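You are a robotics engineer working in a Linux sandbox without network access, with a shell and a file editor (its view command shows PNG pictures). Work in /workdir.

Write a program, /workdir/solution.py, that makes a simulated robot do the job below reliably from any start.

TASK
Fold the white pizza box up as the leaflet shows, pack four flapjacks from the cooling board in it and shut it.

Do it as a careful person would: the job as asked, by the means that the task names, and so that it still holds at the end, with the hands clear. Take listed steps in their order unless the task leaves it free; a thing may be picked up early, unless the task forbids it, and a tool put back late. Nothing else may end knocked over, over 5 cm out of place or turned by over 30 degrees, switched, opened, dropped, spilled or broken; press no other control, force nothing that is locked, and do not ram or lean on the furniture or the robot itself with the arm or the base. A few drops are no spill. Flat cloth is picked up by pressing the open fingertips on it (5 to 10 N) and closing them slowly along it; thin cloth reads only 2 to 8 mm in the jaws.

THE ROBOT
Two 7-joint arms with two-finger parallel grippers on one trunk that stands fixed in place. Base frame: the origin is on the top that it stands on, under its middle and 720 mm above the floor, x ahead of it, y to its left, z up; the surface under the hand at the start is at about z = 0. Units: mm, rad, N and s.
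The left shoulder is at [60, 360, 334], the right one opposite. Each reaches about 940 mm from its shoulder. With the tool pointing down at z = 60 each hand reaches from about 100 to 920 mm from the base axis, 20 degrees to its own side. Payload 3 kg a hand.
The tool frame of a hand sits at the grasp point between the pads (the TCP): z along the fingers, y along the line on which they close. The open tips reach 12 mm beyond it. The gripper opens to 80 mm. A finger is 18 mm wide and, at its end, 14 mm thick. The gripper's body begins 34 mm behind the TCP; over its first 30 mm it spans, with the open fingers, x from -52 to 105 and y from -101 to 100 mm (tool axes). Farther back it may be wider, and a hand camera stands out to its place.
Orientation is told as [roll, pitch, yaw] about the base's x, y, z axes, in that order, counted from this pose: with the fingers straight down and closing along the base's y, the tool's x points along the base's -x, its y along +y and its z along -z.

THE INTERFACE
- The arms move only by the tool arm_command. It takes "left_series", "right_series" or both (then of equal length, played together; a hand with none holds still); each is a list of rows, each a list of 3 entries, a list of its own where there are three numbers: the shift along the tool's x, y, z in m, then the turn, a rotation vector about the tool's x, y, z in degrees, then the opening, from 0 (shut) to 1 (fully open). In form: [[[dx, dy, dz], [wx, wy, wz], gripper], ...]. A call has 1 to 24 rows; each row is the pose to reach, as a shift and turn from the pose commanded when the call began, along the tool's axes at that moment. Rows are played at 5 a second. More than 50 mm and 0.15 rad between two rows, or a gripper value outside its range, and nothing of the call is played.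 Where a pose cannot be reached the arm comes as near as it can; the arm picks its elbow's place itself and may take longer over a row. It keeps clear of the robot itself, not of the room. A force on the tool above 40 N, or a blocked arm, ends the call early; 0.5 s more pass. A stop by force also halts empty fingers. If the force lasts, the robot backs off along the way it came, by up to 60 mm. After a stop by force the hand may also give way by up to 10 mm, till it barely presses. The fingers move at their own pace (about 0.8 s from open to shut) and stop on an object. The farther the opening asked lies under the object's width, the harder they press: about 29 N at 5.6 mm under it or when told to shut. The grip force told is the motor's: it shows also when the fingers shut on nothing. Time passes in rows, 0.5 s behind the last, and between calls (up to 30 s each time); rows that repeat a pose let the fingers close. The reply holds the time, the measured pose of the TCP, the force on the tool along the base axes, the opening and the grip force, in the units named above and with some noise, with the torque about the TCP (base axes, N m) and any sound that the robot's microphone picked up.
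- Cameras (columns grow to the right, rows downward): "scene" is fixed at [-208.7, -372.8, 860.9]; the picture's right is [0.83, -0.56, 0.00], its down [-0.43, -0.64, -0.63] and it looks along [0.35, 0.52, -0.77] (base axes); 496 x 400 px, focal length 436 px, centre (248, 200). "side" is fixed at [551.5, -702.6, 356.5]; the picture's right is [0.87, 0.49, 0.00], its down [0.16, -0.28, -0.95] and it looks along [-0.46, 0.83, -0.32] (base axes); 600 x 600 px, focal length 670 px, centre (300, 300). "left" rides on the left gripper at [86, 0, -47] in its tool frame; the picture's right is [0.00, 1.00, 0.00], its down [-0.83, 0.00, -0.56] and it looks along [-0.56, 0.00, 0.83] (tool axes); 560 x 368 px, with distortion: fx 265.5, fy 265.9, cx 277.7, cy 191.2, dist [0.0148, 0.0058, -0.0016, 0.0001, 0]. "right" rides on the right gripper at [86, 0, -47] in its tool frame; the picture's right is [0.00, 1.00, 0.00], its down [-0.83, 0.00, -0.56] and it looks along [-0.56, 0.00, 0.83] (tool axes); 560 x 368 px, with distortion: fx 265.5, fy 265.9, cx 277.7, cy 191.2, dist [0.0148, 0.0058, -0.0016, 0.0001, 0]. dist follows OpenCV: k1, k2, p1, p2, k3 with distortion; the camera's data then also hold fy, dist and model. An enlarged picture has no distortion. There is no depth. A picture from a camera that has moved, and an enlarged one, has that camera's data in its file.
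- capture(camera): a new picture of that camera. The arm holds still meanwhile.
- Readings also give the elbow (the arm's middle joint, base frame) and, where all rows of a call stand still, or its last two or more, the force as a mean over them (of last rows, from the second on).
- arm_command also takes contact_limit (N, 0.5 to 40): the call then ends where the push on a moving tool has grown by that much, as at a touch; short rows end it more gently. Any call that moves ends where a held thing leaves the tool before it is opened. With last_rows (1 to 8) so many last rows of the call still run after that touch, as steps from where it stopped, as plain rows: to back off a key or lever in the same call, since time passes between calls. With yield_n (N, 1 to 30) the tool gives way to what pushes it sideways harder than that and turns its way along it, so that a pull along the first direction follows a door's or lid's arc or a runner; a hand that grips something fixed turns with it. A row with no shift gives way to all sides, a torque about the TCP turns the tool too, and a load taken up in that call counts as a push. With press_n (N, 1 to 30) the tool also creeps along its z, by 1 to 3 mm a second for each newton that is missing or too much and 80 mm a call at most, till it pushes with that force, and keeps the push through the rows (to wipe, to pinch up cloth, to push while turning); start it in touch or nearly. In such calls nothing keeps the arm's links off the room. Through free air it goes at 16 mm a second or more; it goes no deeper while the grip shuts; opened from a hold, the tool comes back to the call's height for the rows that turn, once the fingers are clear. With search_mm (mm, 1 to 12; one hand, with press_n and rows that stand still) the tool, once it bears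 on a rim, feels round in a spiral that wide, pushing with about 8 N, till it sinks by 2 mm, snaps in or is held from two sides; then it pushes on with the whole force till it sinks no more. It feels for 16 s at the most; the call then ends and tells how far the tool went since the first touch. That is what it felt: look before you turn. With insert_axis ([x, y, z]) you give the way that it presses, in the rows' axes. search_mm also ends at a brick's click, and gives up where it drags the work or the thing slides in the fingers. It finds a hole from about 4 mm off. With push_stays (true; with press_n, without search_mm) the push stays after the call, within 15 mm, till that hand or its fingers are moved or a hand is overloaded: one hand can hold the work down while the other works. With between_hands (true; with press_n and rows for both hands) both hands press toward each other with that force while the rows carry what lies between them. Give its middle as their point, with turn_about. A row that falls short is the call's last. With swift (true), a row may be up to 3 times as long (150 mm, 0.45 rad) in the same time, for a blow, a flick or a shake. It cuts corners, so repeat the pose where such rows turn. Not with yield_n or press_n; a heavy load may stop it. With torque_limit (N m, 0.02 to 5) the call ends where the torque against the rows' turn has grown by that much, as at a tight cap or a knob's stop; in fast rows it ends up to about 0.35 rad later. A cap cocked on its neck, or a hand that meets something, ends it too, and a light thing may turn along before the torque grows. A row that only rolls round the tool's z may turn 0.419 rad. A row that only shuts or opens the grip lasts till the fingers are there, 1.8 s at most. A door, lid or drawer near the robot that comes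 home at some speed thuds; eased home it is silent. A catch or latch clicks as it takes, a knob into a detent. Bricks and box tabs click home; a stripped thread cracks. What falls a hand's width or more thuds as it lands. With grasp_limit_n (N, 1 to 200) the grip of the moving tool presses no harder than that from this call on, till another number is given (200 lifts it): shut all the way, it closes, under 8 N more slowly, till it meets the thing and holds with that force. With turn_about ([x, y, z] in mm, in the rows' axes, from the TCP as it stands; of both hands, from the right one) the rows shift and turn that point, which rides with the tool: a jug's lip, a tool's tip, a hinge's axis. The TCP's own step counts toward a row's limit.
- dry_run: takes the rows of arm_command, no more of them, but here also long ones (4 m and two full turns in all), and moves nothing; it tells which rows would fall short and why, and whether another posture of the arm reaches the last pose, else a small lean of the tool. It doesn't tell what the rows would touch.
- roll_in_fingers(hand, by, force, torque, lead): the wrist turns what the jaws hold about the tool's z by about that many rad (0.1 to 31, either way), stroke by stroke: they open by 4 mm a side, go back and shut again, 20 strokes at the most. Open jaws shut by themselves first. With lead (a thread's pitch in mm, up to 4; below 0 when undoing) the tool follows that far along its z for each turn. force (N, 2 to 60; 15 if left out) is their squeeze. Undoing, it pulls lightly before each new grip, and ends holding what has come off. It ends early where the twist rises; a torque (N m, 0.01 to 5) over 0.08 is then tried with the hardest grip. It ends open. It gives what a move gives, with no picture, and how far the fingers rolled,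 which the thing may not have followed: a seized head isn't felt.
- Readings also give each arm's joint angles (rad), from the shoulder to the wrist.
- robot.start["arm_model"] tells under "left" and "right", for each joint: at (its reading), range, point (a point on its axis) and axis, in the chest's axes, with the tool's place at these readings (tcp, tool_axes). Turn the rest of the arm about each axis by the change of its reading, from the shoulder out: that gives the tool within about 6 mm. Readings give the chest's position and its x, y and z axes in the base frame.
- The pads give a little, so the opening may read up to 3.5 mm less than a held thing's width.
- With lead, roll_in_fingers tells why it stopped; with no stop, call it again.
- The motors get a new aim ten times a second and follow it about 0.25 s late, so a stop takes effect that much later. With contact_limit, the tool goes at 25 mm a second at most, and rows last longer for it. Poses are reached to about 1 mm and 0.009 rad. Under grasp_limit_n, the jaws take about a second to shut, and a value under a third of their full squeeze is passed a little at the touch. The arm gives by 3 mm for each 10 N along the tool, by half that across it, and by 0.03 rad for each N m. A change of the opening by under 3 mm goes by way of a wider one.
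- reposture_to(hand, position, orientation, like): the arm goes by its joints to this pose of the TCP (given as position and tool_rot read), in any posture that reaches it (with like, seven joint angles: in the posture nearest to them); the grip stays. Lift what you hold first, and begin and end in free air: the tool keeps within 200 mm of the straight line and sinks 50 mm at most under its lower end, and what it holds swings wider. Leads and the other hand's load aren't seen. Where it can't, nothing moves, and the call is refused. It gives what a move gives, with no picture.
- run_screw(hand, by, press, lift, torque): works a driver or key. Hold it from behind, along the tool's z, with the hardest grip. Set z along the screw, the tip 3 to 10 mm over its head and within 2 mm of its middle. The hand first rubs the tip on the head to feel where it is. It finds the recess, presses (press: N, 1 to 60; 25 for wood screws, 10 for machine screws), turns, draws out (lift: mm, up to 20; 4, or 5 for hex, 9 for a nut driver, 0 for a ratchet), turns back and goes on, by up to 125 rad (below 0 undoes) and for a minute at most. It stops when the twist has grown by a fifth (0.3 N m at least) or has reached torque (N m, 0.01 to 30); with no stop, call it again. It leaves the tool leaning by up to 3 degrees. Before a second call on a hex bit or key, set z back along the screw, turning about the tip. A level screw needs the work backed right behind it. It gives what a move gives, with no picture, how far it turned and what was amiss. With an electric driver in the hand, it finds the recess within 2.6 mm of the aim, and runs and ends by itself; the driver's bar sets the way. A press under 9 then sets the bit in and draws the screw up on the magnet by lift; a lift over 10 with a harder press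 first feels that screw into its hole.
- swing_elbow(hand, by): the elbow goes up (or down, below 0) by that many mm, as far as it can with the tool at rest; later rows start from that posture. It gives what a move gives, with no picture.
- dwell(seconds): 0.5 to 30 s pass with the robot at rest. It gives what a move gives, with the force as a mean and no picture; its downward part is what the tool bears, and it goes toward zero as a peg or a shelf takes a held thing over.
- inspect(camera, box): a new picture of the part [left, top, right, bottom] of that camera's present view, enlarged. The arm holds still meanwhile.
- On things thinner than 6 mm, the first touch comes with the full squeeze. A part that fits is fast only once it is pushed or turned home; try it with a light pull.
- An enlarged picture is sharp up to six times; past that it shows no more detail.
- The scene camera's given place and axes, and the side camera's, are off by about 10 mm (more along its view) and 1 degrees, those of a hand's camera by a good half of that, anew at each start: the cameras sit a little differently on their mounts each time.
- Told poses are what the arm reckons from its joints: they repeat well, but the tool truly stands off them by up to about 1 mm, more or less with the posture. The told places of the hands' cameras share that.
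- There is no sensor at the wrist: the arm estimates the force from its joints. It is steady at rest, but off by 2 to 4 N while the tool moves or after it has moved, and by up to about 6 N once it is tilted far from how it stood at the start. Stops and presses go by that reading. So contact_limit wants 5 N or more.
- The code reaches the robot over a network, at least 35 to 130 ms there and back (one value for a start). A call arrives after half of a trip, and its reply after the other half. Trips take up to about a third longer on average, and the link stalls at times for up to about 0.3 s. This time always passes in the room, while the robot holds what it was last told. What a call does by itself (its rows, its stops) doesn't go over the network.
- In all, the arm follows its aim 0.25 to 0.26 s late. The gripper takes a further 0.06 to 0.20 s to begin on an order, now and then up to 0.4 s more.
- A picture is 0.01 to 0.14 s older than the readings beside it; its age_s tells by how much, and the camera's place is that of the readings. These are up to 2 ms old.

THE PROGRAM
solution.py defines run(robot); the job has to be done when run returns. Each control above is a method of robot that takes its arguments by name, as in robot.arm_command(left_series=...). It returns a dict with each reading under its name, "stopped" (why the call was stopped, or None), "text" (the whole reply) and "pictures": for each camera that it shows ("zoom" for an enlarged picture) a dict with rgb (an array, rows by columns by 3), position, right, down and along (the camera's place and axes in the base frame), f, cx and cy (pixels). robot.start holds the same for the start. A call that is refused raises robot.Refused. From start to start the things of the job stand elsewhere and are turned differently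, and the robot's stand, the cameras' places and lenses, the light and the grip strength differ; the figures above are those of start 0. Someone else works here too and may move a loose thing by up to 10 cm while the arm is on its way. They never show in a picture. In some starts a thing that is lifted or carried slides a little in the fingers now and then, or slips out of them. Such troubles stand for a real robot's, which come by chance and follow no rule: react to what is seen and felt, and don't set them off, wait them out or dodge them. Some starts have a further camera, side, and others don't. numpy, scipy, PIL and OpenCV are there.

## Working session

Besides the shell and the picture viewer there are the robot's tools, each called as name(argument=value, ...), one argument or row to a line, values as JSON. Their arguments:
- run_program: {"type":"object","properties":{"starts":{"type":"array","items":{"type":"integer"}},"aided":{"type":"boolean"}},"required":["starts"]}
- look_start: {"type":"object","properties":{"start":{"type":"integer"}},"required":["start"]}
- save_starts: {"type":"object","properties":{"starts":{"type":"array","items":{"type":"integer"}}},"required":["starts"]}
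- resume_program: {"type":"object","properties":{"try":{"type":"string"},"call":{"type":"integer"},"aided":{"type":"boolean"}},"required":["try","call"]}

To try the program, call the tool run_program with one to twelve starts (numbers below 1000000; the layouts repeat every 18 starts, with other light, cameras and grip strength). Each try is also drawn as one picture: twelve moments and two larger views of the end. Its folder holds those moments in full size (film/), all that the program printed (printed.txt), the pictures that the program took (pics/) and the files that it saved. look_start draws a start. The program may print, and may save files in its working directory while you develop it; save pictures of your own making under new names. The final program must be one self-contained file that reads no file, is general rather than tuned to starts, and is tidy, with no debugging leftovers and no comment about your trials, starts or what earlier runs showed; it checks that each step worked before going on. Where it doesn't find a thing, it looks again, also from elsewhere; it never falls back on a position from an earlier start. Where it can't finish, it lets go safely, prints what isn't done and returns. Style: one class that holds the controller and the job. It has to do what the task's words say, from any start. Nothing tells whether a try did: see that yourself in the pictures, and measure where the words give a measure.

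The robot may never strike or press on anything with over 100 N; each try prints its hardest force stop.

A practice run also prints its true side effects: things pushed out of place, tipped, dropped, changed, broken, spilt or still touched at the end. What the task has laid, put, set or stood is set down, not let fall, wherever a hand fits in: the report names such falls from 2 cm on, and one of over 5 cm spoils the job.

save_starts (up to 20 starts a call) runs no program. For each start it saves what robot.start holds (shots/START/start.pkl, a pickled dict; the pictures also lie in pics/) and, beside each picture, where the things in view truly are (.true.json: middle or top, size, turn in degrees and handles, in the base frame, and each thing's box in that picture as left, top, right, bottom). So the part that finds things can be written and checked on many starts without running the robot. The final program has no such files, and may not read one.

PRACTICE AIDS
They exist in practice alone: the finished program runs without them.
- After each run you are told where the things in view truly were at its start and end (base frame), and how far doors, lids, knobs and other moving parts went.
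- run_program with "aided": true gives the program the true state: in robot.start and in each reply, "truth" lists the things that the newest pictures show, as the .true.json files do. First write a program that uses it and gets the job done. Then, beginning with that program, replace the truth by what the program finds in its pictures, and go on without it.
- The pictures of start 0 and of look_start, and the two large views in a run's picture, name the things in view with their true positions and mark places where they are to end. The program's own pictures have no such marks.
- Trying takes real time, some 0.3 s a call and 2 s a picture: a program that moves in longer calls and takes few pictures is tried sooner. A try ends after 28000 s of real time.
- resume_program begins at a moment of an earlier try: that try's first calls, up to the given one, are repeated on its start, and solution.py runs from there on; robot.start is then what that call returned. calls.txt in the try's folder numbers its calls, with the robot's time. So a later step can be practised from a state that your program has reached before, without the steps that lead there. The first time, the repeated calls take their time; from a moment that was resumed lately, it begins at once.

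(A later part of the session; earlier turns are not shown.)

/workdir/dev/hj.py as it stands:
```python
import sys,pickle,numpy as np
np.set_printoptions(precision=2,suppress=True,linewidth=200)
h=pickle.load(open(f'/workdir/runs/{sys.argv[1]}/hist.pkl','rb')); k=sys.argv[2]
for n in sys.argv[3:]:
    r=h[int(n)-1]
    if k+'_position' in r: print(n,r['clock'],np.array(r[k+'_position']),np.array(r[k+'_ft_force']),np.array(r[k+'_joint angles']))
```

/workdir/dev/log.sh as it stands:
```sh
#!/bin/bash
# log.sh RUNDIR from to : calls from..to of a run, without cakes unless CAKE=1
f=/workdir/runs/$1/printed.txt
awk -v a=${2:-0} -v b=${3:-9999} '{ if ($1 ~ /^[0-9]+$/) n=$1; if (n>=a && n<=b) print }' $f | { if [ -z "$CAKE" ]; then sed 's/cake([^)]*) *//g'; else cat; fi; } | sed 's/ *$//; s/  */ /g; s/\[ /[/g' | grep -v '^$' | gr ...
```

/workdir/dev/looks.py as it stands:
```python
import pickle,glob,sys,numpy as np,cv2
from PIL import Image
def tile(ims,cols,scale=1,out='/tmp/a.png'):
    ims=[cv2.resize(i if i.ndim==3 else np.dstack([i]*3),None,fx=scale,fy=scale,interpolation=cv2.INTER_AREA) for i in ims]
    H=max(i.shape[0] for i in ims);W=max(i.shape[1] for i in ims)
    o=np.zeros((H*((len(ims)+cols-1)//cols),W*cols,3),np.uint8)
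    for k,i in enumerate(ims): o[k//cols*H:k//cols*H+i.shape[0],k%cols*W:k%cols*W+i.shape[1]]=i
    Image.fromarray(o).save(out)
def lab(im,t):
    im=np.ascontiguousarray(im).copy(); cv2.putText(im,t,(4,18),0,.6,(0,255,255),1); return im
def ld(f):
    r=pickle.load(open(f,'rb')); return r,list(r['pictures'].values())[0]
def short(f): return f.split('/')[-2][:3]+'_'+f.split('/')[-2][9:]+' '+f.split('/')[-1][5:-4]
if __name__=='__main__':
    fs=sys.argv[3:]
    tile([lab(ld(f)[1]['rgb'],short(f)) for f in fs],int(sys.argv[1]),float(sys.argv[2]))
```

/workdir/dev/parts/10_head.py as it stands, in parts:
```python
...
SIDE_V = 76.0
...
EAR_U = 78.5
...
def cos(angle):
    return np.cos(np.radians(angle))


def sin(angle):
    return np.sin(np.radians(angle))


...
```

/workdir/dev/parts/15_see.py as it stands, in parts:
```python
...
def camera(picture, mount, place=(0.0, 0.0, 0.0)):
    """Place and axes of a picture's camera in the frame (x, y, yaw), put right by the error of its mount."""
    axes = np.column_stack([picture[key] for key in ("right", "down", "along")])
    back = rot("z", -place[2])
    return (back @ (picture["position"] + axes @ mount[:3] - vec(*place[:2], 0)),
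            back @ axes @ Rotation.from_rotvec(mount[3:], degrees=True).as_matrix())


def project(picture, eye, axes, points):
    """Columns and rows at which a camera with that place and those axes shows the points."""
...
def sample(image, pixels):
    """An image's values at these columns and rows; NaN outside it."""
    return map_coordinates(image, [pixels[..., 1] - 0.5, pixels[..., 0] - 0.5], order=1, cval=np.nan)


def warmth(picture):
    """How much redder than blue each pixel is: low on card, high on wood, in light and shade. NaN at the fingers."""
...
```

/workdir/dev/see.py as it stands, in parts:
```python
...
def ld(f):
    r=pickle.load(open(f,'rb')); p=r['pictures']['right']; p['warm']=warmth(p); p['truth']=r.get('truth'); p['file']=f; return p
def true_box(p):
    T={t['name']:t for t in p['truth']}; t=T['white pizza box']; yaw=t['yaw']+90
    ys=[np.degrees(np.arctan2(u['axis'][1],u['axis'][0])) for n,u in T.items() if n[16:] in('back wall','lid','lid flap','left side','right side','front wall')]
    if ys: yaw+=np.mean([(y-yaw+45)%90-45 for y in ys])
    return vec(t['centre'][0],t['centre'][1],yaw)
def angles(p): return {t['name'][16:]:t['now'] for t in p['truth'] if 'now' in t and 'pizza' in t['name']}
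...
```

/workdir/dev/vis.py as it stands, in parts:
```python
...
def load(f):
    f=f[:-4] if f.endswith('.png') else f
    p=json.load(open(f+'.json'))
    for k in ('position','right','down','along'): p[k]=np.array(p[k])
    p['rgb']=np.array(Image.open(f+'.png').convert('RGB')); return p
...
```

```bash
cat > /tmp/t7.py <<'E'
import sys; sys.path.insert(0,'/workdir/dev')
from see import *
MM=pickle.load(open('/workdir/dev/mounts.pkl','rb'))
U,V=np.meshgrid(np.arange(-70,71,4.),np.arange(0,50,4.))
seen=set()
for d,m in MM.items():
    if d[-8:].split('start')[1] in seen: continue
    seen.add(d[-8:].split('start')[1]); o=[]
    for n in('first','flat','back_ears','empty'):
        for f in sorted(glob.glob(d+'/look_*_%s.pkl'%n))[:1]:
            p=ld(f); v=camera(p,m,true_box(p)); W=cv2.GaussianBlur(p['warm'],(0,0),2)
            c=sample(W,project(p,*v,np.dstack([U*.7,V-25,0*U+3]))); w=sample(W,project(p,*v,np.dstack([U*2+60,-V*1.5-122,0*U])))
            o.append('card %.2f..%.2f wood %.2f %.2f pct %.2f %.2f'%(*np.nanpercentile(c,(1,99)),*np.nanpercentile(w,(1,50)),*np.nanpercentile(p['warm'],(3,85))))
    print(d[-11:],' | '.join(o[1:]))
ims=[]
for s in range(36):
    r=pickle.load(open(f'/workdir/shots/{s}/start.pkl','rb')); p=r['pictures']['right']; w=warmth(p); lo,hi=np.nanpercentile(w,(3,85))
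    k=(w-lo)/(hi-lo); im=p['rgb'].copy(); im[(k>.35)&(k<.5)]=(0,255,0); im[k<.35]=im[k<.35]*(.6,.6,1); ims.append(im)
tile(ims,6,.5)
# ears
for d,m in MM.items():
    for f in sorted(glob.glob(d+'/look_*_*_ears.pkl')+glob.glob(d+'/look_*_empty.pkl')):
        p=ld(f); t=true_box(p); v=camera(p,m,t); A=angles(p); o=[]
        b=np.log(p['rgb'][...,2].astype(np.float32)+8); dark=cv2.dilate(cv2.morphologyEx(b,cv2.MORPH_BLACKHAT,np.ones((11,11))),np.ones((3,3)))
        an=np.arange(-35,125,5.); r=np.arange(16,45,2.)
        for end,en in((1,'back'),(-1,'front')):
            for sg,sn in((1,'left'),(-1,'right')):
                X=np.stack([end*(EAR_U+np.outer(cos(an),r)),sg*(SIDE_V+3-np.outer(sin(an),r)),np.outer(an*0+1,np.interp(r,(27,47),(38.5,30)))],-1)
                s=np.nan_to_num(sample(dark,project(p,*v,X))); s=np.percentile(s,30,axis=1)
                o.append('%d/%.0f %.2f'%(an[s.argmax()],A.get(f'{sn} {en} ear',-99),s.max()))
        print(short(f),o)
E
python3 /tmp/t7.py
```

```text
064_start10 card 0.10..0.13 wood 0.46 0.52 pct 0.03 0.52
064_start12 card 0.03..0.04 wood 0.38 0.51 pct -0.01 0.50
/064_start3 card 0.02..0.03 wood 0.24 0.41 pct 0.01 0.51 | card 0.01..0.02 wood 0.22 0.48 pct 0.01 0.49
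/064_start5 card 0.08..0.09 wood 0.24 0.52 pct 0.05 0.56
/064_start6 card 0.06..0.07 wood 0.43 0.50 pct 0.01 0.52 | card 0.01..0.04 wood 0.48 0.55 pct 0.01 0.54
/064_start9 card 0.01..0.02 wood 0.40 0.47 pct -0.02 0.47
066_start11 card 0.12..0.13 wood 0.44 0.53 pct 0.04 0.56 | card 0.04..0.09 wood 0.53 0.61 pct 0.05 0.59
075_start13 card 0.08..0.10 wood 0.47 0.54 pct 0.01 0.55 | card 0.05..0.08 wood 0.50 0.59 pct 0.02 0.55 | card 0.08..0.11 wood nan nan pct 0.00 0.55
075_start15 card 0.10..0.11 wood 0.34 0.49 pct 0.09 0.59 | card 0.09..0.10 wood 0.43 0.58 pct 0.09 0.58 | card 0.10..0.11 wood nan nan pct 0.09 0.60
064_3 072_back_ears ['85/81 0.82', '85/80 0.73', '120/-11 0.07', '120/-13 0.00']
064_3 087_front_ears ['80/81 0.95', '80/80 0.99', '75/80 0.57', '75/81 0.67']
064_6 071_back_ears ['85/82 0.89', '85/79 0.89', '120/-12 0.06', '105/-13 0.07']
064_6 086_front_ears ['85/82 0.92', '80/79 1.29', '65/80 0.39', '70/81 0.79']
066_10 075_back_ears ['80/81 0.48', '80/81 0.49', '120/-11 0.04', '120/-13 0.00']
066_10 090_front_ears ['80/81 1.06', '80/81 1.01', '70/81 0.37', '75/80 0.70']
066_10 174_empty ['80/80 0.88', '80/80 1.20', '75/90 0.11', '70/90 0.05']
066_11 074_back_ears ['85/82 0.53', '85/80 0.53', '120/-13 0.12', '85/-15 0.10']
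066_11 089_front_ears ['85/82 1.02', '85/80 0.84', '70/80 0.29', '70/81 0.57']
066_9 073_back_ears ['80/81 0.36', '85/81 0.40', '120/-12 0.03', '90/-16 0.05']
066_9 088_front_ears ['80/81 0.48', '85/81 0.33', '70/81 0.26', '70/81 0.43']
066_9 171_empty ['80/81 0.61', '80/81 0.77', '75/90 0.13', '75/90 0.05']
072_11 072_back_ears ['85/82 0.48', '85/81 0.57', '120/-34 0.11', '95/-38 0.08']
072_11 087_front_ears ['85/82 0.93', '85/81 0.75', '80/81 0.37', '80/82 0.57']
072_5 073_back_ears ['85/81 0.70', '85/82 0.72', '120/-34 0.13', '115/-36 0.07']
072_9 074_back_ears ['80/82 0.37', '80/81 0.44', '120/-32 0.03', '115/-37 0.02']
072_9 089_front_ears ['80/82 0.32', '80/81 0.28', '80/81 0.28', '80/82 0.40']
075_13 071_back_ears ['85/82 0.76', '80/80 0.98', '120/-20 0.00', '120/-24 0.01']
075_13 086_front_ears ['85/82 0.96', '80/80 1.06', '75/79 0.58', '75/82 0.95']
075_13 167_empty ['85/82 0.73', '80/80 1.43', '75/89 0.11', '70/89 0.03']
075_15 073_back_ears ['85/82 0.96', '-25/-99 0.06', '120/-13 0.07', '90/0 0.10']
075_15 088_front_ears ['85/82 1.35', '20/0 0.04', '75/82 0.69', '20/0 0.14']
075_15 167_empty ['80/82 1.00', '15/-99 0.11', '75/89 0.17', '75/-99 0.05']
075_5 074_back_ears ['85/81 0.68', '85/80 0.75', '120/-14 0.13', '110/-24 0.09']
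075_5 089_front_ears ['85/81 0.95', '80/80 0.68', '70/80 0.42', '80/82 0.64']
numpy/lib/_nanfunctions_impl.py:1406: RuntimeWarning: All-NaN slice encountered
  return _nanquantile_unchecked(
```

View /tmp/a.png

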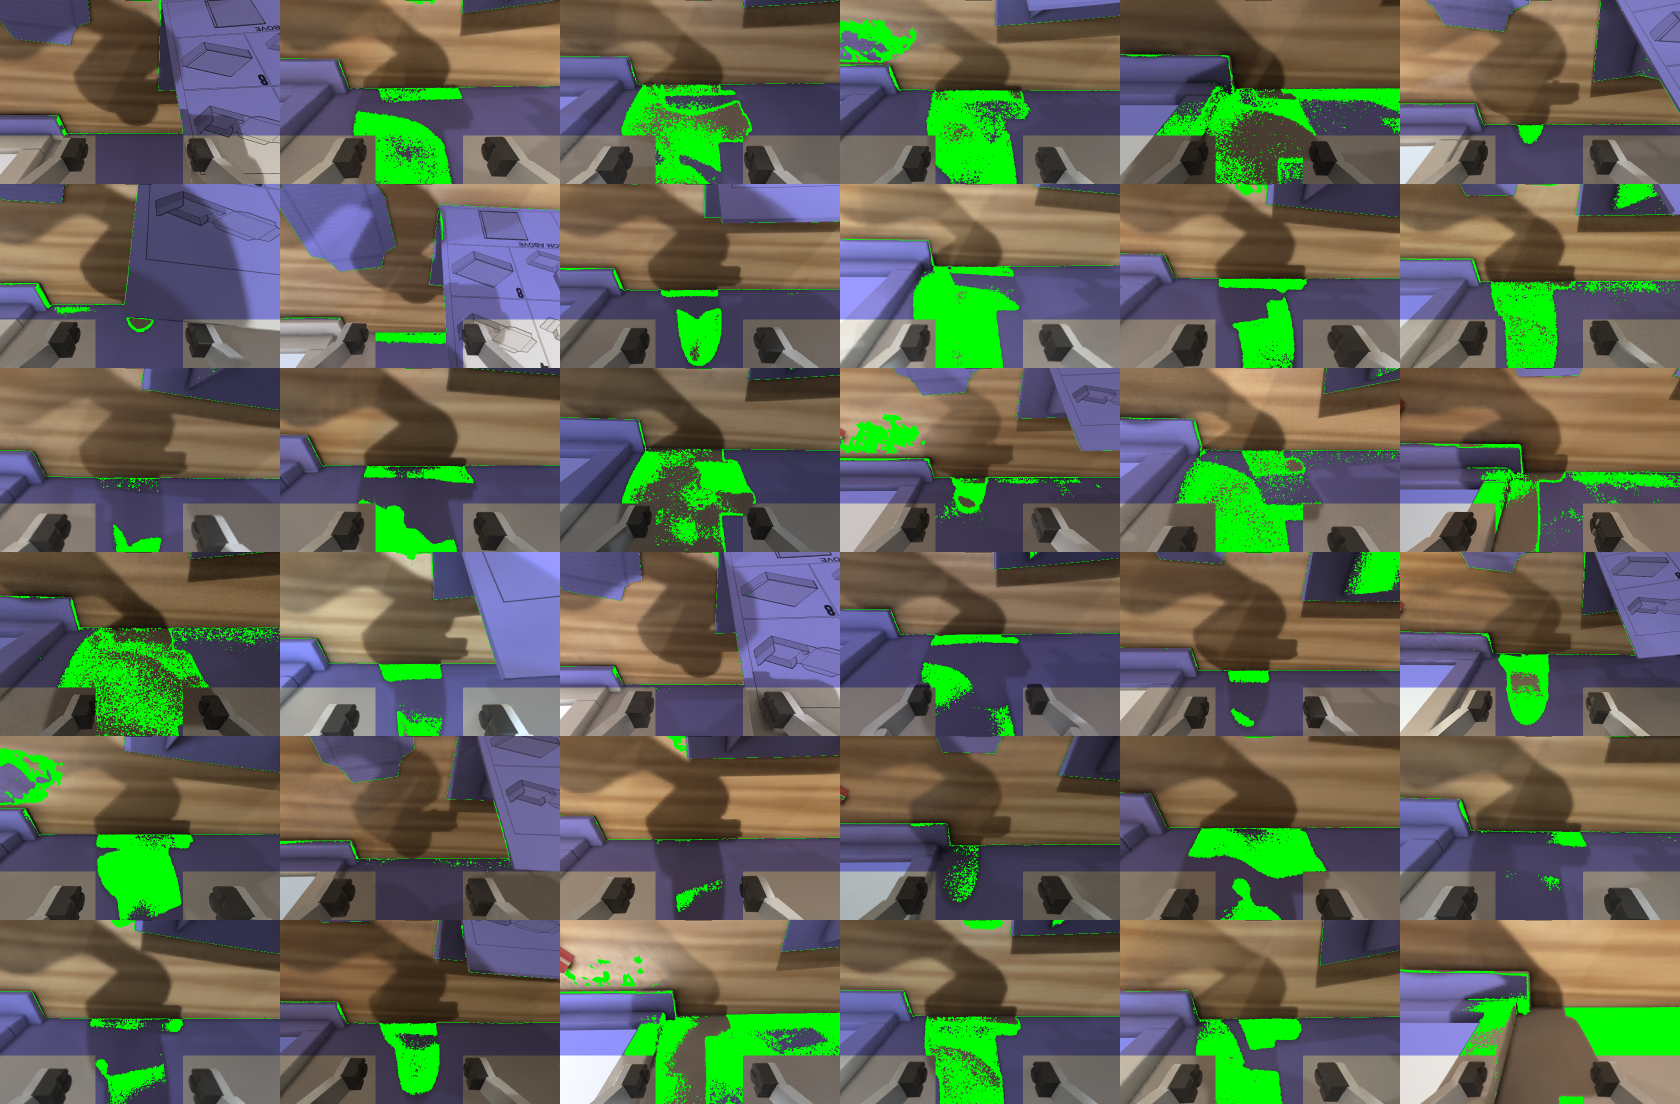

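```bash
cd /workdir; grep -h -i "click[^_]" runs/07*/printed.txt | sed 's/cake([^)]*) *//g; s/  */ /g' | cut -c1-260 | head -12; W=220 dev/log.sh 075_start13 108 166; sed -n '/^def test/,$p' runs/077_start5/solution.py;  W=220 dev/log.sh 077_start5
```

```text
117 click_tabs t249 R[-77.9 -62.5 54.3] F[ 1 -6 20] w0.0 BOX(325,-112,2 y1 t0) iw=94 wt=86 heard: click, click
119 click_tabs t258 R[-78.4 -62.6 54.8] F[ 0 -6 21] w0.0 iw=99 wt=81 heard: click, click
117 click_tabs t252 R[-77.3 -62.4 54.8] F[ 3 -4 22] w0.0 iw=94 rs=89 wt=86 heard: click, click
117 click_tabs t246 R[-77.7 -62.9 55. ] F[ 1 -6 20] w0.0 iw=100 wt=81 heard: click, click
5 test t253 L[-79.4 43.4 27.2] F[-1 2 -3] w11.2 iw=98 wt=81 heard: click, click
2 test t250 L[-79.2 43.6 27.2] F[-1 0 -2] w10.9 iw=96 wt=83 heard: click, click
108 roll_front t235 L[-75.9 43.9 26.3] F[-1 0 1] w11.8 iw=105 wt=69
109 roll_front t236 L[-77.3 43.8 26.7] F[-3 0 2] w9.0 iw=111
110 let_go t238 R[55.2 -11.9 86.4] F[1 0 -2] w64.0 BOX(326,-113,2 y1 t0)
111 click_tabs t241 R[90.9 -100.1 111. ] F[1 1 -1] w0.0
112 click_tabs repo t245 R[60. -100.5 109.9] F[1 0 0] w0.0 ls=89
113 click_tabs t246 R[-78.1 -100.6 90.4] F[1 -1 -1] w0.0
114 click_tabs repo t247 R[-77.8 -79.7 80.3] F[0 0 -2] w0.0
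115 click_tabs t248 R[-77.9 -63.8 59.6] F[2 1 1] w0.0
116 click_tabs t250 L[-76.1 44. 25.7] F[-1 1 1] w9.3 iw=110 wt=70
117 click_tabs t252 R[-77.3 -62.4 54.8] F[3 -4 22] w0.0 iw=94 rs=89 wt=86 heard: click, click
118 click_tabs t254 L[-75.9 43.7 25.6] F[-2 -1 -1] w9.3
119 let_go t255 R[-78.1 -61.3 77.3] F[2 1 0] w0.0
120 fold_lid t256 R[69.9 -109.8 110.2] F[2 -1 -1] w0.0
121 fold_lid repo t260 R[110. -89.4 109.6] F[1 0 1] w0.0
122 fold_lid t262 L[-77.1 43.7 23.7] F[-1 0 -1] w16.3 fw=89 wt=85
123 keep t263 L[-77.1 43.7 23.8] F[-1 0 -1] w9.0 iw=96
 located front [2.1 1.9] 0.6
125 fold_lid t264 R[199.9 -110.1 109.4] F[1 -1 0] w0.0
126 slide_box t266 L[-78.6 42.2 23.9] F[-1 -1 0] w9.3 BOX(310,-100,2 y0 t0)
127 raise_lid t267 R[241.3 -128.2 19.6] F[1 -3 -1] w0.0
128 raise_lid t270 L[-84.1 42.9 23.9] F[-1 0 -3] w9.3 BOX(307,-99,17 y0 t11) bw~10
129 raise_lid t271 R[241.4 -100.4 21. ] F[1 0 -1] w0.0
130 raise_lid t273 L[-79. 42.4 24.6] F[-3 0 -1] w9.3 BOX(310,-100,4 y0 t1) fw=91 l=8
131 raise_lid t274 L[-78.4 42.9 24.3] F[-1 1 -2] w9.3 R[230. -101.2 61.5] F[1 -1 -1] w0.0 BOX(315,-98,4 y1 t1) bw~18 l=12 rlw=2
132 raise_lid t275 L[-78.8 42.5 24.1] F[-2 1 1] w9.3 R[198.1 -101.3 108.1] F[2 -3 -3] w0.0 BOX(323,-98,5 y1 t2) bw~31 l=21
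133 raise_lid t277 L[-78.5 42.4 24. ] F[-4 3 3] w9.3 R[151.5 -101.1 139.2] F[1 -2 -1] w0.0 BOX(331,-98,5 y1 t2) bw~54 l=19 rbe=85
134 raise_lid t279 L[-79.2 42.9 24.2] F[-4 0 2] w9.3 R[96.3 -101.3 148.2] F[2 0 -3] w0.0 BOX(337,-98,4 y1 t1) bw~78 l=17 rbe=88
135 raise_lid t280 L[-79.8 43.1 23.8] F[-5 2 3] w9.3 R[54.1 -100.8 138.5] F[4 -1 -2] w0.0 BOX(342,-98,2 y0 t0) bw~92 l=24 rbe=90
136 raise_lid dwel t290 L[-79.1 43.3 23.7] F[-4 2 3] w9.3 R[54. -100.6 138.6] F[4 -2 -1] w0.0
137 raise_lid t293 R[198.5 -135. 108.9] F[0 0 -1] w0.0 bw~45 l=10
138 fold_lid t294 R[199.8 -119.3 260.3] F[0 1 1] w0.0 lbe=84
139 fold_lid repo t296 R[240.3 -49.6 270.1] F[1 1 0] w0.0
140 slide_box t297 L[-79. 42.5 24. ] F[-2 0 1] w9.3 BOX(335,-139,2 y-5 t0)
142 fold_wing t300 R[155. -94.7 154.2] F[2 0 -1] w19.5 bw~52 l=12
143 fold_wing t302 R[154.6 -94.6 153.9] F[1 0 -1] w2.6 bw~51 l=17 rlw=-1
144 fold_wing t306 R[132.6 -68.9 162.7] F[-2 1 0] w2.6 l=19 rlw=96
145 fold_wing dwel t317 L[-78.1 42.7 23.8] F[2 0 -1] w9.3 R[132.8 -68.9 162.7] F[-3 1 0] w2.6
146 fold_wing t321 R[164.7 -85.9 236.8] F[1 0 0] w9.0 rlw=55
147 fold_tucks t322 R[204.8 -85. 267.3] F[1 1 1] w9.0
148 slide_box t323 L[-78.4 43.2 23.7] F[-2 -1 1] w9.3 BOX(321,-159,2 y-20 t0) bw=45
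149 fold_wing t327 R[155.8 95.6 155.9] F[3 -2 5] w20.2 bw~10 l=60 llw=2
150 fold_wing t328 R[155.6 95.3 154.9] F[3 -2 5] w0.0 bw~8 l=66
151 fold_wing t333 R[133.8 68.7 161.9] F[1 2 1] w0.0 bw~23 l=30
152 fold_wing dwel t343 L[-78.2 43.5 23.6] F[-4 0 2] w9.3 R[133.7 68.9 161.7] F[2 1 2] w0.0 llw=1
153 fold_wing t347 R[164.4 84.8 237.2] F[2 -1 -1] w9.9 lbe=82
154 fold_flap t351 R[170.1 -20.1 196.7] F[3 2 0] w19.8
155 fold_flap t352 R[170.1 -20.1 196.7] F[2 2 0] w0.0
156 fold_flap t357 R[224.7 -19.4 118.8] F[0 -1 0] w0.0 bw~17 l=24
157 fold_flap dwel t367 L[-78.3 43.4 23.6] F[-2 -2 1] w9.3 R[224.6 -19.5 118.8] F[1 -1 0] w0.0
158 fold_flap t372 R[242.3 -20.6 207.4] F[1 1 0] w30.1 l=23
159 pack_all t373 R[182.1 -20.8 277.5] F[1 3 -1] w30.1 bw=15
160 slide_box t374 L[-78.7 43. 23.8] F[0 -1 -1] w9.3 BOX(330,-109,2 y0 t0) rbe=80
161 park_left t380 L[155.6 310.9 389. ] F[0 -2 -2] w20.2
162 park_left t384 L[174.4 731.1 395.7] F[-1 -2 -2] w20.2 wt=84
163 park_left repo t387 L[170.1 729.9 400. ] F[0 -2 -2] w20.2
164 pack_all t389 R[19.5 59.9 259.4] F[2 1 -1] w30.1 fw=89
165 pack_all repo t391 R[-70.1 140.5 199.4] F[0 0 0] w30.1
166 keep t392 R[-0.4 39.8 169.8] F[0 1 -1] w80.0
def test(j):
    j.frame(); j.jaw=dict(left=0,right=0)
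    j.to("right", rest=7); j.play(press_n=18, push_stays=True)
    j.to("left", jaw=11, rest=4); j.play()
    j.to("left", jaw=0); j.play()
1 test t248 R[-81.4 -63.2 55.3] F[0 -5 14] w0.0 BOX(327,-116,2 y0 t0) fw=90 iw=110 lbe=81 lfe=90 ls=89 rbe=80 rfe=90 rs=90 wt=70
2 test t250 L[-79.2 43.6 27.2] F[-1 0 -2] w10.9 iw=96 wt=83 heard: click, click
3 test t251 L[-79.2 43.7 27.2] F[-1 0 -1] w9.3 wt=84
```

```bash
cd /workdir; grep -n "w_\|'w'" dev/kin.py | cut -c1-260; sed -n '/^def test/,$p' runs/078_start10/solution.py; W=200 dev/log.sh 078_start10 | head -20
```

```text
32:<geom name="w_table" type="box" pos="0.3 0 -0.02" size="0.4 0.8 0.02"/>
33:<geom name="w_foot" type="cylinder" fromto="0 0 0 0 0 0.09" size="0.05"/>
34:<geom name="w_bracket" type="box" pos="-0.01 0 0.10" size="0.085 0.035 0.015"/>
35:<geom name="w_pole" type="capsule" fromto="0.004 0 0.1 -0.183 0 0.9" size="0.022"/>
36:<geom name="w_board" type="box" pos="0.125 0.18 0.004" size="0.12 0.11 0.004"/>
37:<geom name="w_cakes" type="box" pos="0.125 0.18 0.019" size="0.105 0.072 0.011"/>
38:<geom name="w_sill" type="box" pos="0.65 -0.48 0.012" size="0.05 0.3 0.014"/><geom name="w_frame" type="box" pos="0.71 -0.5 0.4" size="0.04 0.3 0.4"/><geom name="w_wall" type="box" pos="0.75 0 0.5" size="0.05 0.8 0.5"/>
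39:<geom name="w_leaflet" type="mesh" mesh="leaf"/>
56:G={k:[i for i in range(M.ngeom) if M.geom(i).name.startswith(k)] for k in('left','right','w')}
def test(j):
    j.frame(); j.jaw=dict(left=0,right=0)
    j.to("right", rest=7); j.play(press_n=18, push_stays=True)
    j.to("left", jaw=11, rest=4); j.play()
    j.to("left", jaw=0); j.play()
1 test t250 R[-79.2 -64.8 57.3] F[2 -1 15] w0.0 BOX(324,-114,2 y1 t0) fw=91 iw=120 lbe=81 lfe=90 ls=87 rbe=80 rfe=90 rs=87 wt=59
2 test t252 L[-78.7 42.1 21.7] F[1 1 1] w11.6 fw=90 iw=108 wt=68
3 test t253 L[-78.4 42.2 21.7] F[1 2 1] w8.9 iw=110 wt=70
```

```bash
cd /workdir; python3 dev/hj.py 075_start13 right 12 15 35 56 62 63 70 85 139 165 166 168 184 228 244 252 267; python3 dev/hj.py 075_start13 left 20 21 22 23 39 40 41 58 59 82 83 90 91 92 123 163 232 233 234;  W=200 dev/log.sh 075_start13 229 270
```

```text
12 24.9 [ 359.7 -101.8  190.5] [-1.4  1.7 -1.7] [ 0.81 -0.09 -0.01  2.54 -0.3   0.96 -0.57]
15 29.8 [ 441.9 -162.2  139.8] [ 1.7 -0.3 -0.8] [-1.02  0.26  1.42  2.61 -0.49  0.55 -0.75]
35 80.9 [ 411.4 -182.8  130. ] [ 2.  -0.8 -1.1] [-1.23  0.39  1.56  2.7  -0.76  0.58 -0.56]
56 127.3 [ 411.7 -182.5  130.7] [ 0.4  0.4 -0.3] [-1.24  0.38  1.57  2.7  -0.76  0.58 -0.58]
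62 137.9 [ 432.7 -151.8   80.5] [ 0.9 -0.9  0.2] [-0.89  0.72  1.22  2.53 -1.19  0.73 -1.85]
63 138.8 [ 432.5 -142.    75. ] [ 1.3 -0.8 -1.8] [-0.87  0.8   1.23  2.5  -1.26  0.79 -1.79]
70 161.2 [ 431.5 -111.8  119.8] [ 1.9  1.3 -1.3] [-0.89  0.73  1.37  2.52 -1.21  0.8  -1.74]
85 194.8 [ 363.6 -125.6  130.6] [ 2.4  0.7 -2.2] [-1.12  0.45  1.62  2.74 -1.01  0.58 -1.77]
139 295.6 [ 583.3 -149.6  270.1] [ 1.   0.6 -0.4] [-0.9   0.52  1.41  2.06 -0.59  1.07 -0.79]
165 391.0 [259.9  30.5 199.4] [ 0.4 -0.3  0. ] [-0.65  1.21  1.7   2.57 -1.33  1.17  0.36]
166 392.3 [329.6 -70.2 169.8] [ 0.2  1.  -1. ] [-0.66  1.04  1.64  2.44 -1.11  1.55  0.14]
168 394.0 [229.3  40.3 170.1] [0.7 1.1 1.4] [-0.46  1.12  1.62  2.5  -1.25  1.25  0.43]
184 420.9 [330.6 -69.2 170.3] [ 1.2 -1.4  1.6] [-0.83  0.15  1.72  2.52 -0.43  0.98 -0.34]
228 495.1 [330.8 -69.2 169.5] [-0.2 -0.4 -1.7] [-0.76  0.22  1.65  2.51 -0.5   1.   -0.3 ]
244 548.7 [ 474.9 -259.9  269.3] [ 0.  -0.2 -1.3] [-1.87  0.52  2.13  2.52 -0.52  0.98 -0.93]
252 565.2 [ 361.4 -288.9  169.8] [ 0.2 -0.6 -1. ] [-1.96  0.65  1.98  2.83 -0.57  0.92 -0.78]
267 604.1 [ 405.6 -171.3  168.9] [ 0.4 -0.2 -2.5] [-1.43  0.58  1.83  2.75 -1.25  0.73 -1.53]
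20 36.5 [469.9 479.1 315.4] [ 0.   0.2 -0.6] [-0.3  -0.34  0.01  2.48  0.01  1.   -0.29]
21 40.2 [250.  129.8 260.3] [-0.3  0.9 -2.1] [ 0.42 -0.81  0.5   2.91  0.42  1.02 -0.24]
22 42.0 [291.7  16.4  80.1] [-0.5  0.2 -0.7] [ 0.29  0.22  0.6   2.66 -0.41  0.33 -0.3 ]
23 43.9 [292.5  17.   80.1] [-1.4  0.5 -0.1] [ 0.95  0.17  0.02  2.67 -0.01  0.29 -0.59]
39 84.0 [330.6 -75.3  80. ] [-1.   1.1  1. ] [ 0.69  0.36  0.3   2.46  0.07  0.16 -0.67]
40 86.2 [330.7 -75.1  16.6] [-2.5  1.   0.7] [ 0.74  0.55  0.23  2.41  0.03  0.03 -0.66]
41 87.8 [331.2 -76.3  16. ] [-7.  11.  26.5] [ 0.75  0.55  0.23  2.4   0.03  0.04 -0.65]
58 130.2 [ 221.2 -116.4   90.2] [-1.  -1.1 -0.7] [ 1.55  0.32 -0.28  2.41 -0.23  0.38  1.52]
59 131.2 [ 221.8 -116.2   79.6] [-1.5 -0.9 -0.5] [ 1.71  0.37 -0.42  2.41 -0.07  0.34  1.4 ]
82 189.2 [ 217.9 -145.1   67.4] [ 0.2  1.  -0.5] [ 1.46  0.43 -0.18  2.28  0.18  0.45  1.17]
83 192.0 [ 142.8 -119.3   70.7] [-0.3  0.9  0.9] [ 1.26  0.34  0.13  2.43 -0.12  0.38 -0.07]
90 200.7 [ 142.9 -119.3   70.7] [-2.1 -0.1 -0.3] [ 1.26  0.34  0.12  2.43 -0.12  0.37 -0.07]
91 201.4 [ 143.1 -119.1   73.1] [-1.1 -0.3 -0.5] [ 1.26  0.33  0.12  2.44 -0.11  0.38 -0.07]
92 202.3 [ 142.7 -118.3   49.9] [-1.6  0.1 -0.8] [ 1.35  0.39  0.04  2.43 -0.06  0.33 -0.11]
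123 262.9 [245.  -72.9  23.8] [-0.5 -0.3 -1.4] [ 1.11  0.45  0.04  2.45 -0.04  0.24 -0.35]
163 386.8 [500.1 619.9 400. ] [ 0.5 -1.6 -1.7] [ 1.67  0.24 -2.28  2.06  0.19  1.24 -0.69]
232 502.9 [499.4 619.8 399.8] [-1.4 -1.  -1. ] [-0.03 -0.17 -0.47  2.07 -0.08  1.23 -0.47]
233 508.2 [321.6 -33.4 150.7] [-0.9 -0.4  0.4] [ 0.41  0.11  0.56  2.49 -0.11  0.56  1.05]
234 510.3 [323.1 -33.1 110.2] [ 0.   0.4 -0.4] [ 1.21  0.21 -0.21  2.49  0.1   0.45  0.9 ]
 located packed [0. 0.] 0.0
230 shut t497 R[100.2 -40.1 249.9] F[-1 0 0] w0.0
231 shut repo t499 R[180.2 -40.2 250.2] F[2 2 0] w0.0
232 pinch_side repo t503 L[162.1 730.5 399.8] F[-1 -1 -1] w20.2
233 pinch_side t508 L[-9.2 75.5 150.7] F[-1 0 0] w30.1
234 pinch_side repo t510 L[-7.7 75.8 110.2] F[0 0 0] w30.1
235 pinch_side t512 L[-8.2 76.3 40. ] F[-2 -1 1] w30.1
236 pinch_side t513 L[-8.2 76.3 40. ] F[-2 0 1] w2.2 BOX(330,-111,2 y0 t0)
237 slide_box t516 L[-7.9 75.7 39.9] F[-1 1 0] w2.2 BOX(255,-132,2 y0 t0)
238 raise_wall t519 R[131.3 39.9 31.7] F[2 0 1] w0.0 bw=2 l=7
239 raise_wall t523 R[94.9 40.3 41.7] F[-1 -1 0] w0.0 lbe=87
240 raise_wall dwel t536 L[-8.3 76. 39.9] F[-1 1 0] w1.9 R[95. 40.3 41.7] F[0 -1 0] w0.0
241 raise_wall t538 R[183.6 40.4 50.1] F[3 0 -2] w0.0 lbe=82 lf=51
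242 shut t541 R[219.9 -129.9 269.4] F[0 1 -2] w0.0 bw=6
243 slide_box t545 L[-7.6 76.5 39.8] F[-1 -1 -2] w1.9 BOX(392,-171,2 y0 t0)
244 keep t549 L[-20.6 110.1 259.8] F[-1 0 -2] w0.0
 located standing [0. -1.] 0.0
246 lower_lid repo t550 R[154.3 -116.3 232.8] F[0 -2 -1] w0.0 l=10
247 lower_lid repo t552 L[150.9 119.5 233.1] F[-2 -1 -1] w0.0
248 lower_lid t556 L[93.2 88.3 171.9] F[0 0 -1] w0.0 R[98.8 -84.6 170.8] F[2 0 -2] w0.0
249 lower_lid t558 L[6.3 88.1 140. ] F[-1 -2 0] w0.0 R[12.3 -84.7 136.7] F[1 0 1] w0.0
250 lower_lid t560 L[-25.4 88.4 105.6] F[-2 -1 0] w0.0 R[-18.2 -84.7 102.5] F[1 1 -3] w0.0
251 lower_lid t563 L[-36.9 88.1 82.4] F[0 0 -1] w0.0 R[-29.7 -84.4 79.9] F[1 -1 0] w0.0
252 lower_lid t565 L[-13.3 120.9 172.7] F[0 -2 -1] w0.0 R[-6.6 -117.9 169.8] F[0 -1 -1] w0.0
 located lowered [24. 0.] 0.0
254 tuck_flap t570 R[111.2 -5. 37.7] F[0 -2 1] w79.7
255 tuck_flap t571 L[-61.1 42.5 115.6] F[0 0 -1] w80.0
256 tuck_flap t573 R[96.6 -4.9 37.6] F[1 1 0] w79.7 lbe=85 rbe=84
257 tuck_flap t576 L[-61.4 42.5 73. ] F[-1 0 -1] w80.0 R[96.7 -5.1 38.7] F[3 0 2] w79.7 BOX(387,-171,2 y-1 t0) bw=7 l=11 lbe=107 rbe=108
258 tuck_flap t580 L[-33.2 42.1 67.6] F[-2 0 -2] w80.0
259 tuck_flap t582 L[-33.3 42.4 59.4] F[-3 1 -2] w80.0
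260 tuck_flap t583 L[-45.1 42.7 75.2] F[0 -1 0] w80.0
261 tuck_flap t585 L[-58.2 32.6 76. ] F[-1 0 -1] w0.0
262 tuck_flap t588 L[-58.8 32.2 56. ] F[1 0 0] w0.0 rbe=107
263 tuck_flap t589 L[-58.5 32.1 53.8] F[-1 2 4] w0.0
264 tuck_flap dwel t600 L[-58.5 31.9 53.8] F[0 2 5] w0.0 R[96.8 -5.1 38.7] F[4 0 1] w79.7
265 tuck_flap t601 L[-58.2 32.5 131.9] F[-2 -1 -1] w0.0 R[111. -5.2 118.4] F[-1 -1 2] w79.7 lbe=82 rbe=80
266 shut t602 L[-100. 120.5 199.9] F[-1 -2 -1] w0.0
267 keep t604 R[29.6 -0.3 168.9] F[0 0 -2] w79.7
 located shut [11. 0.2] -1.1
```

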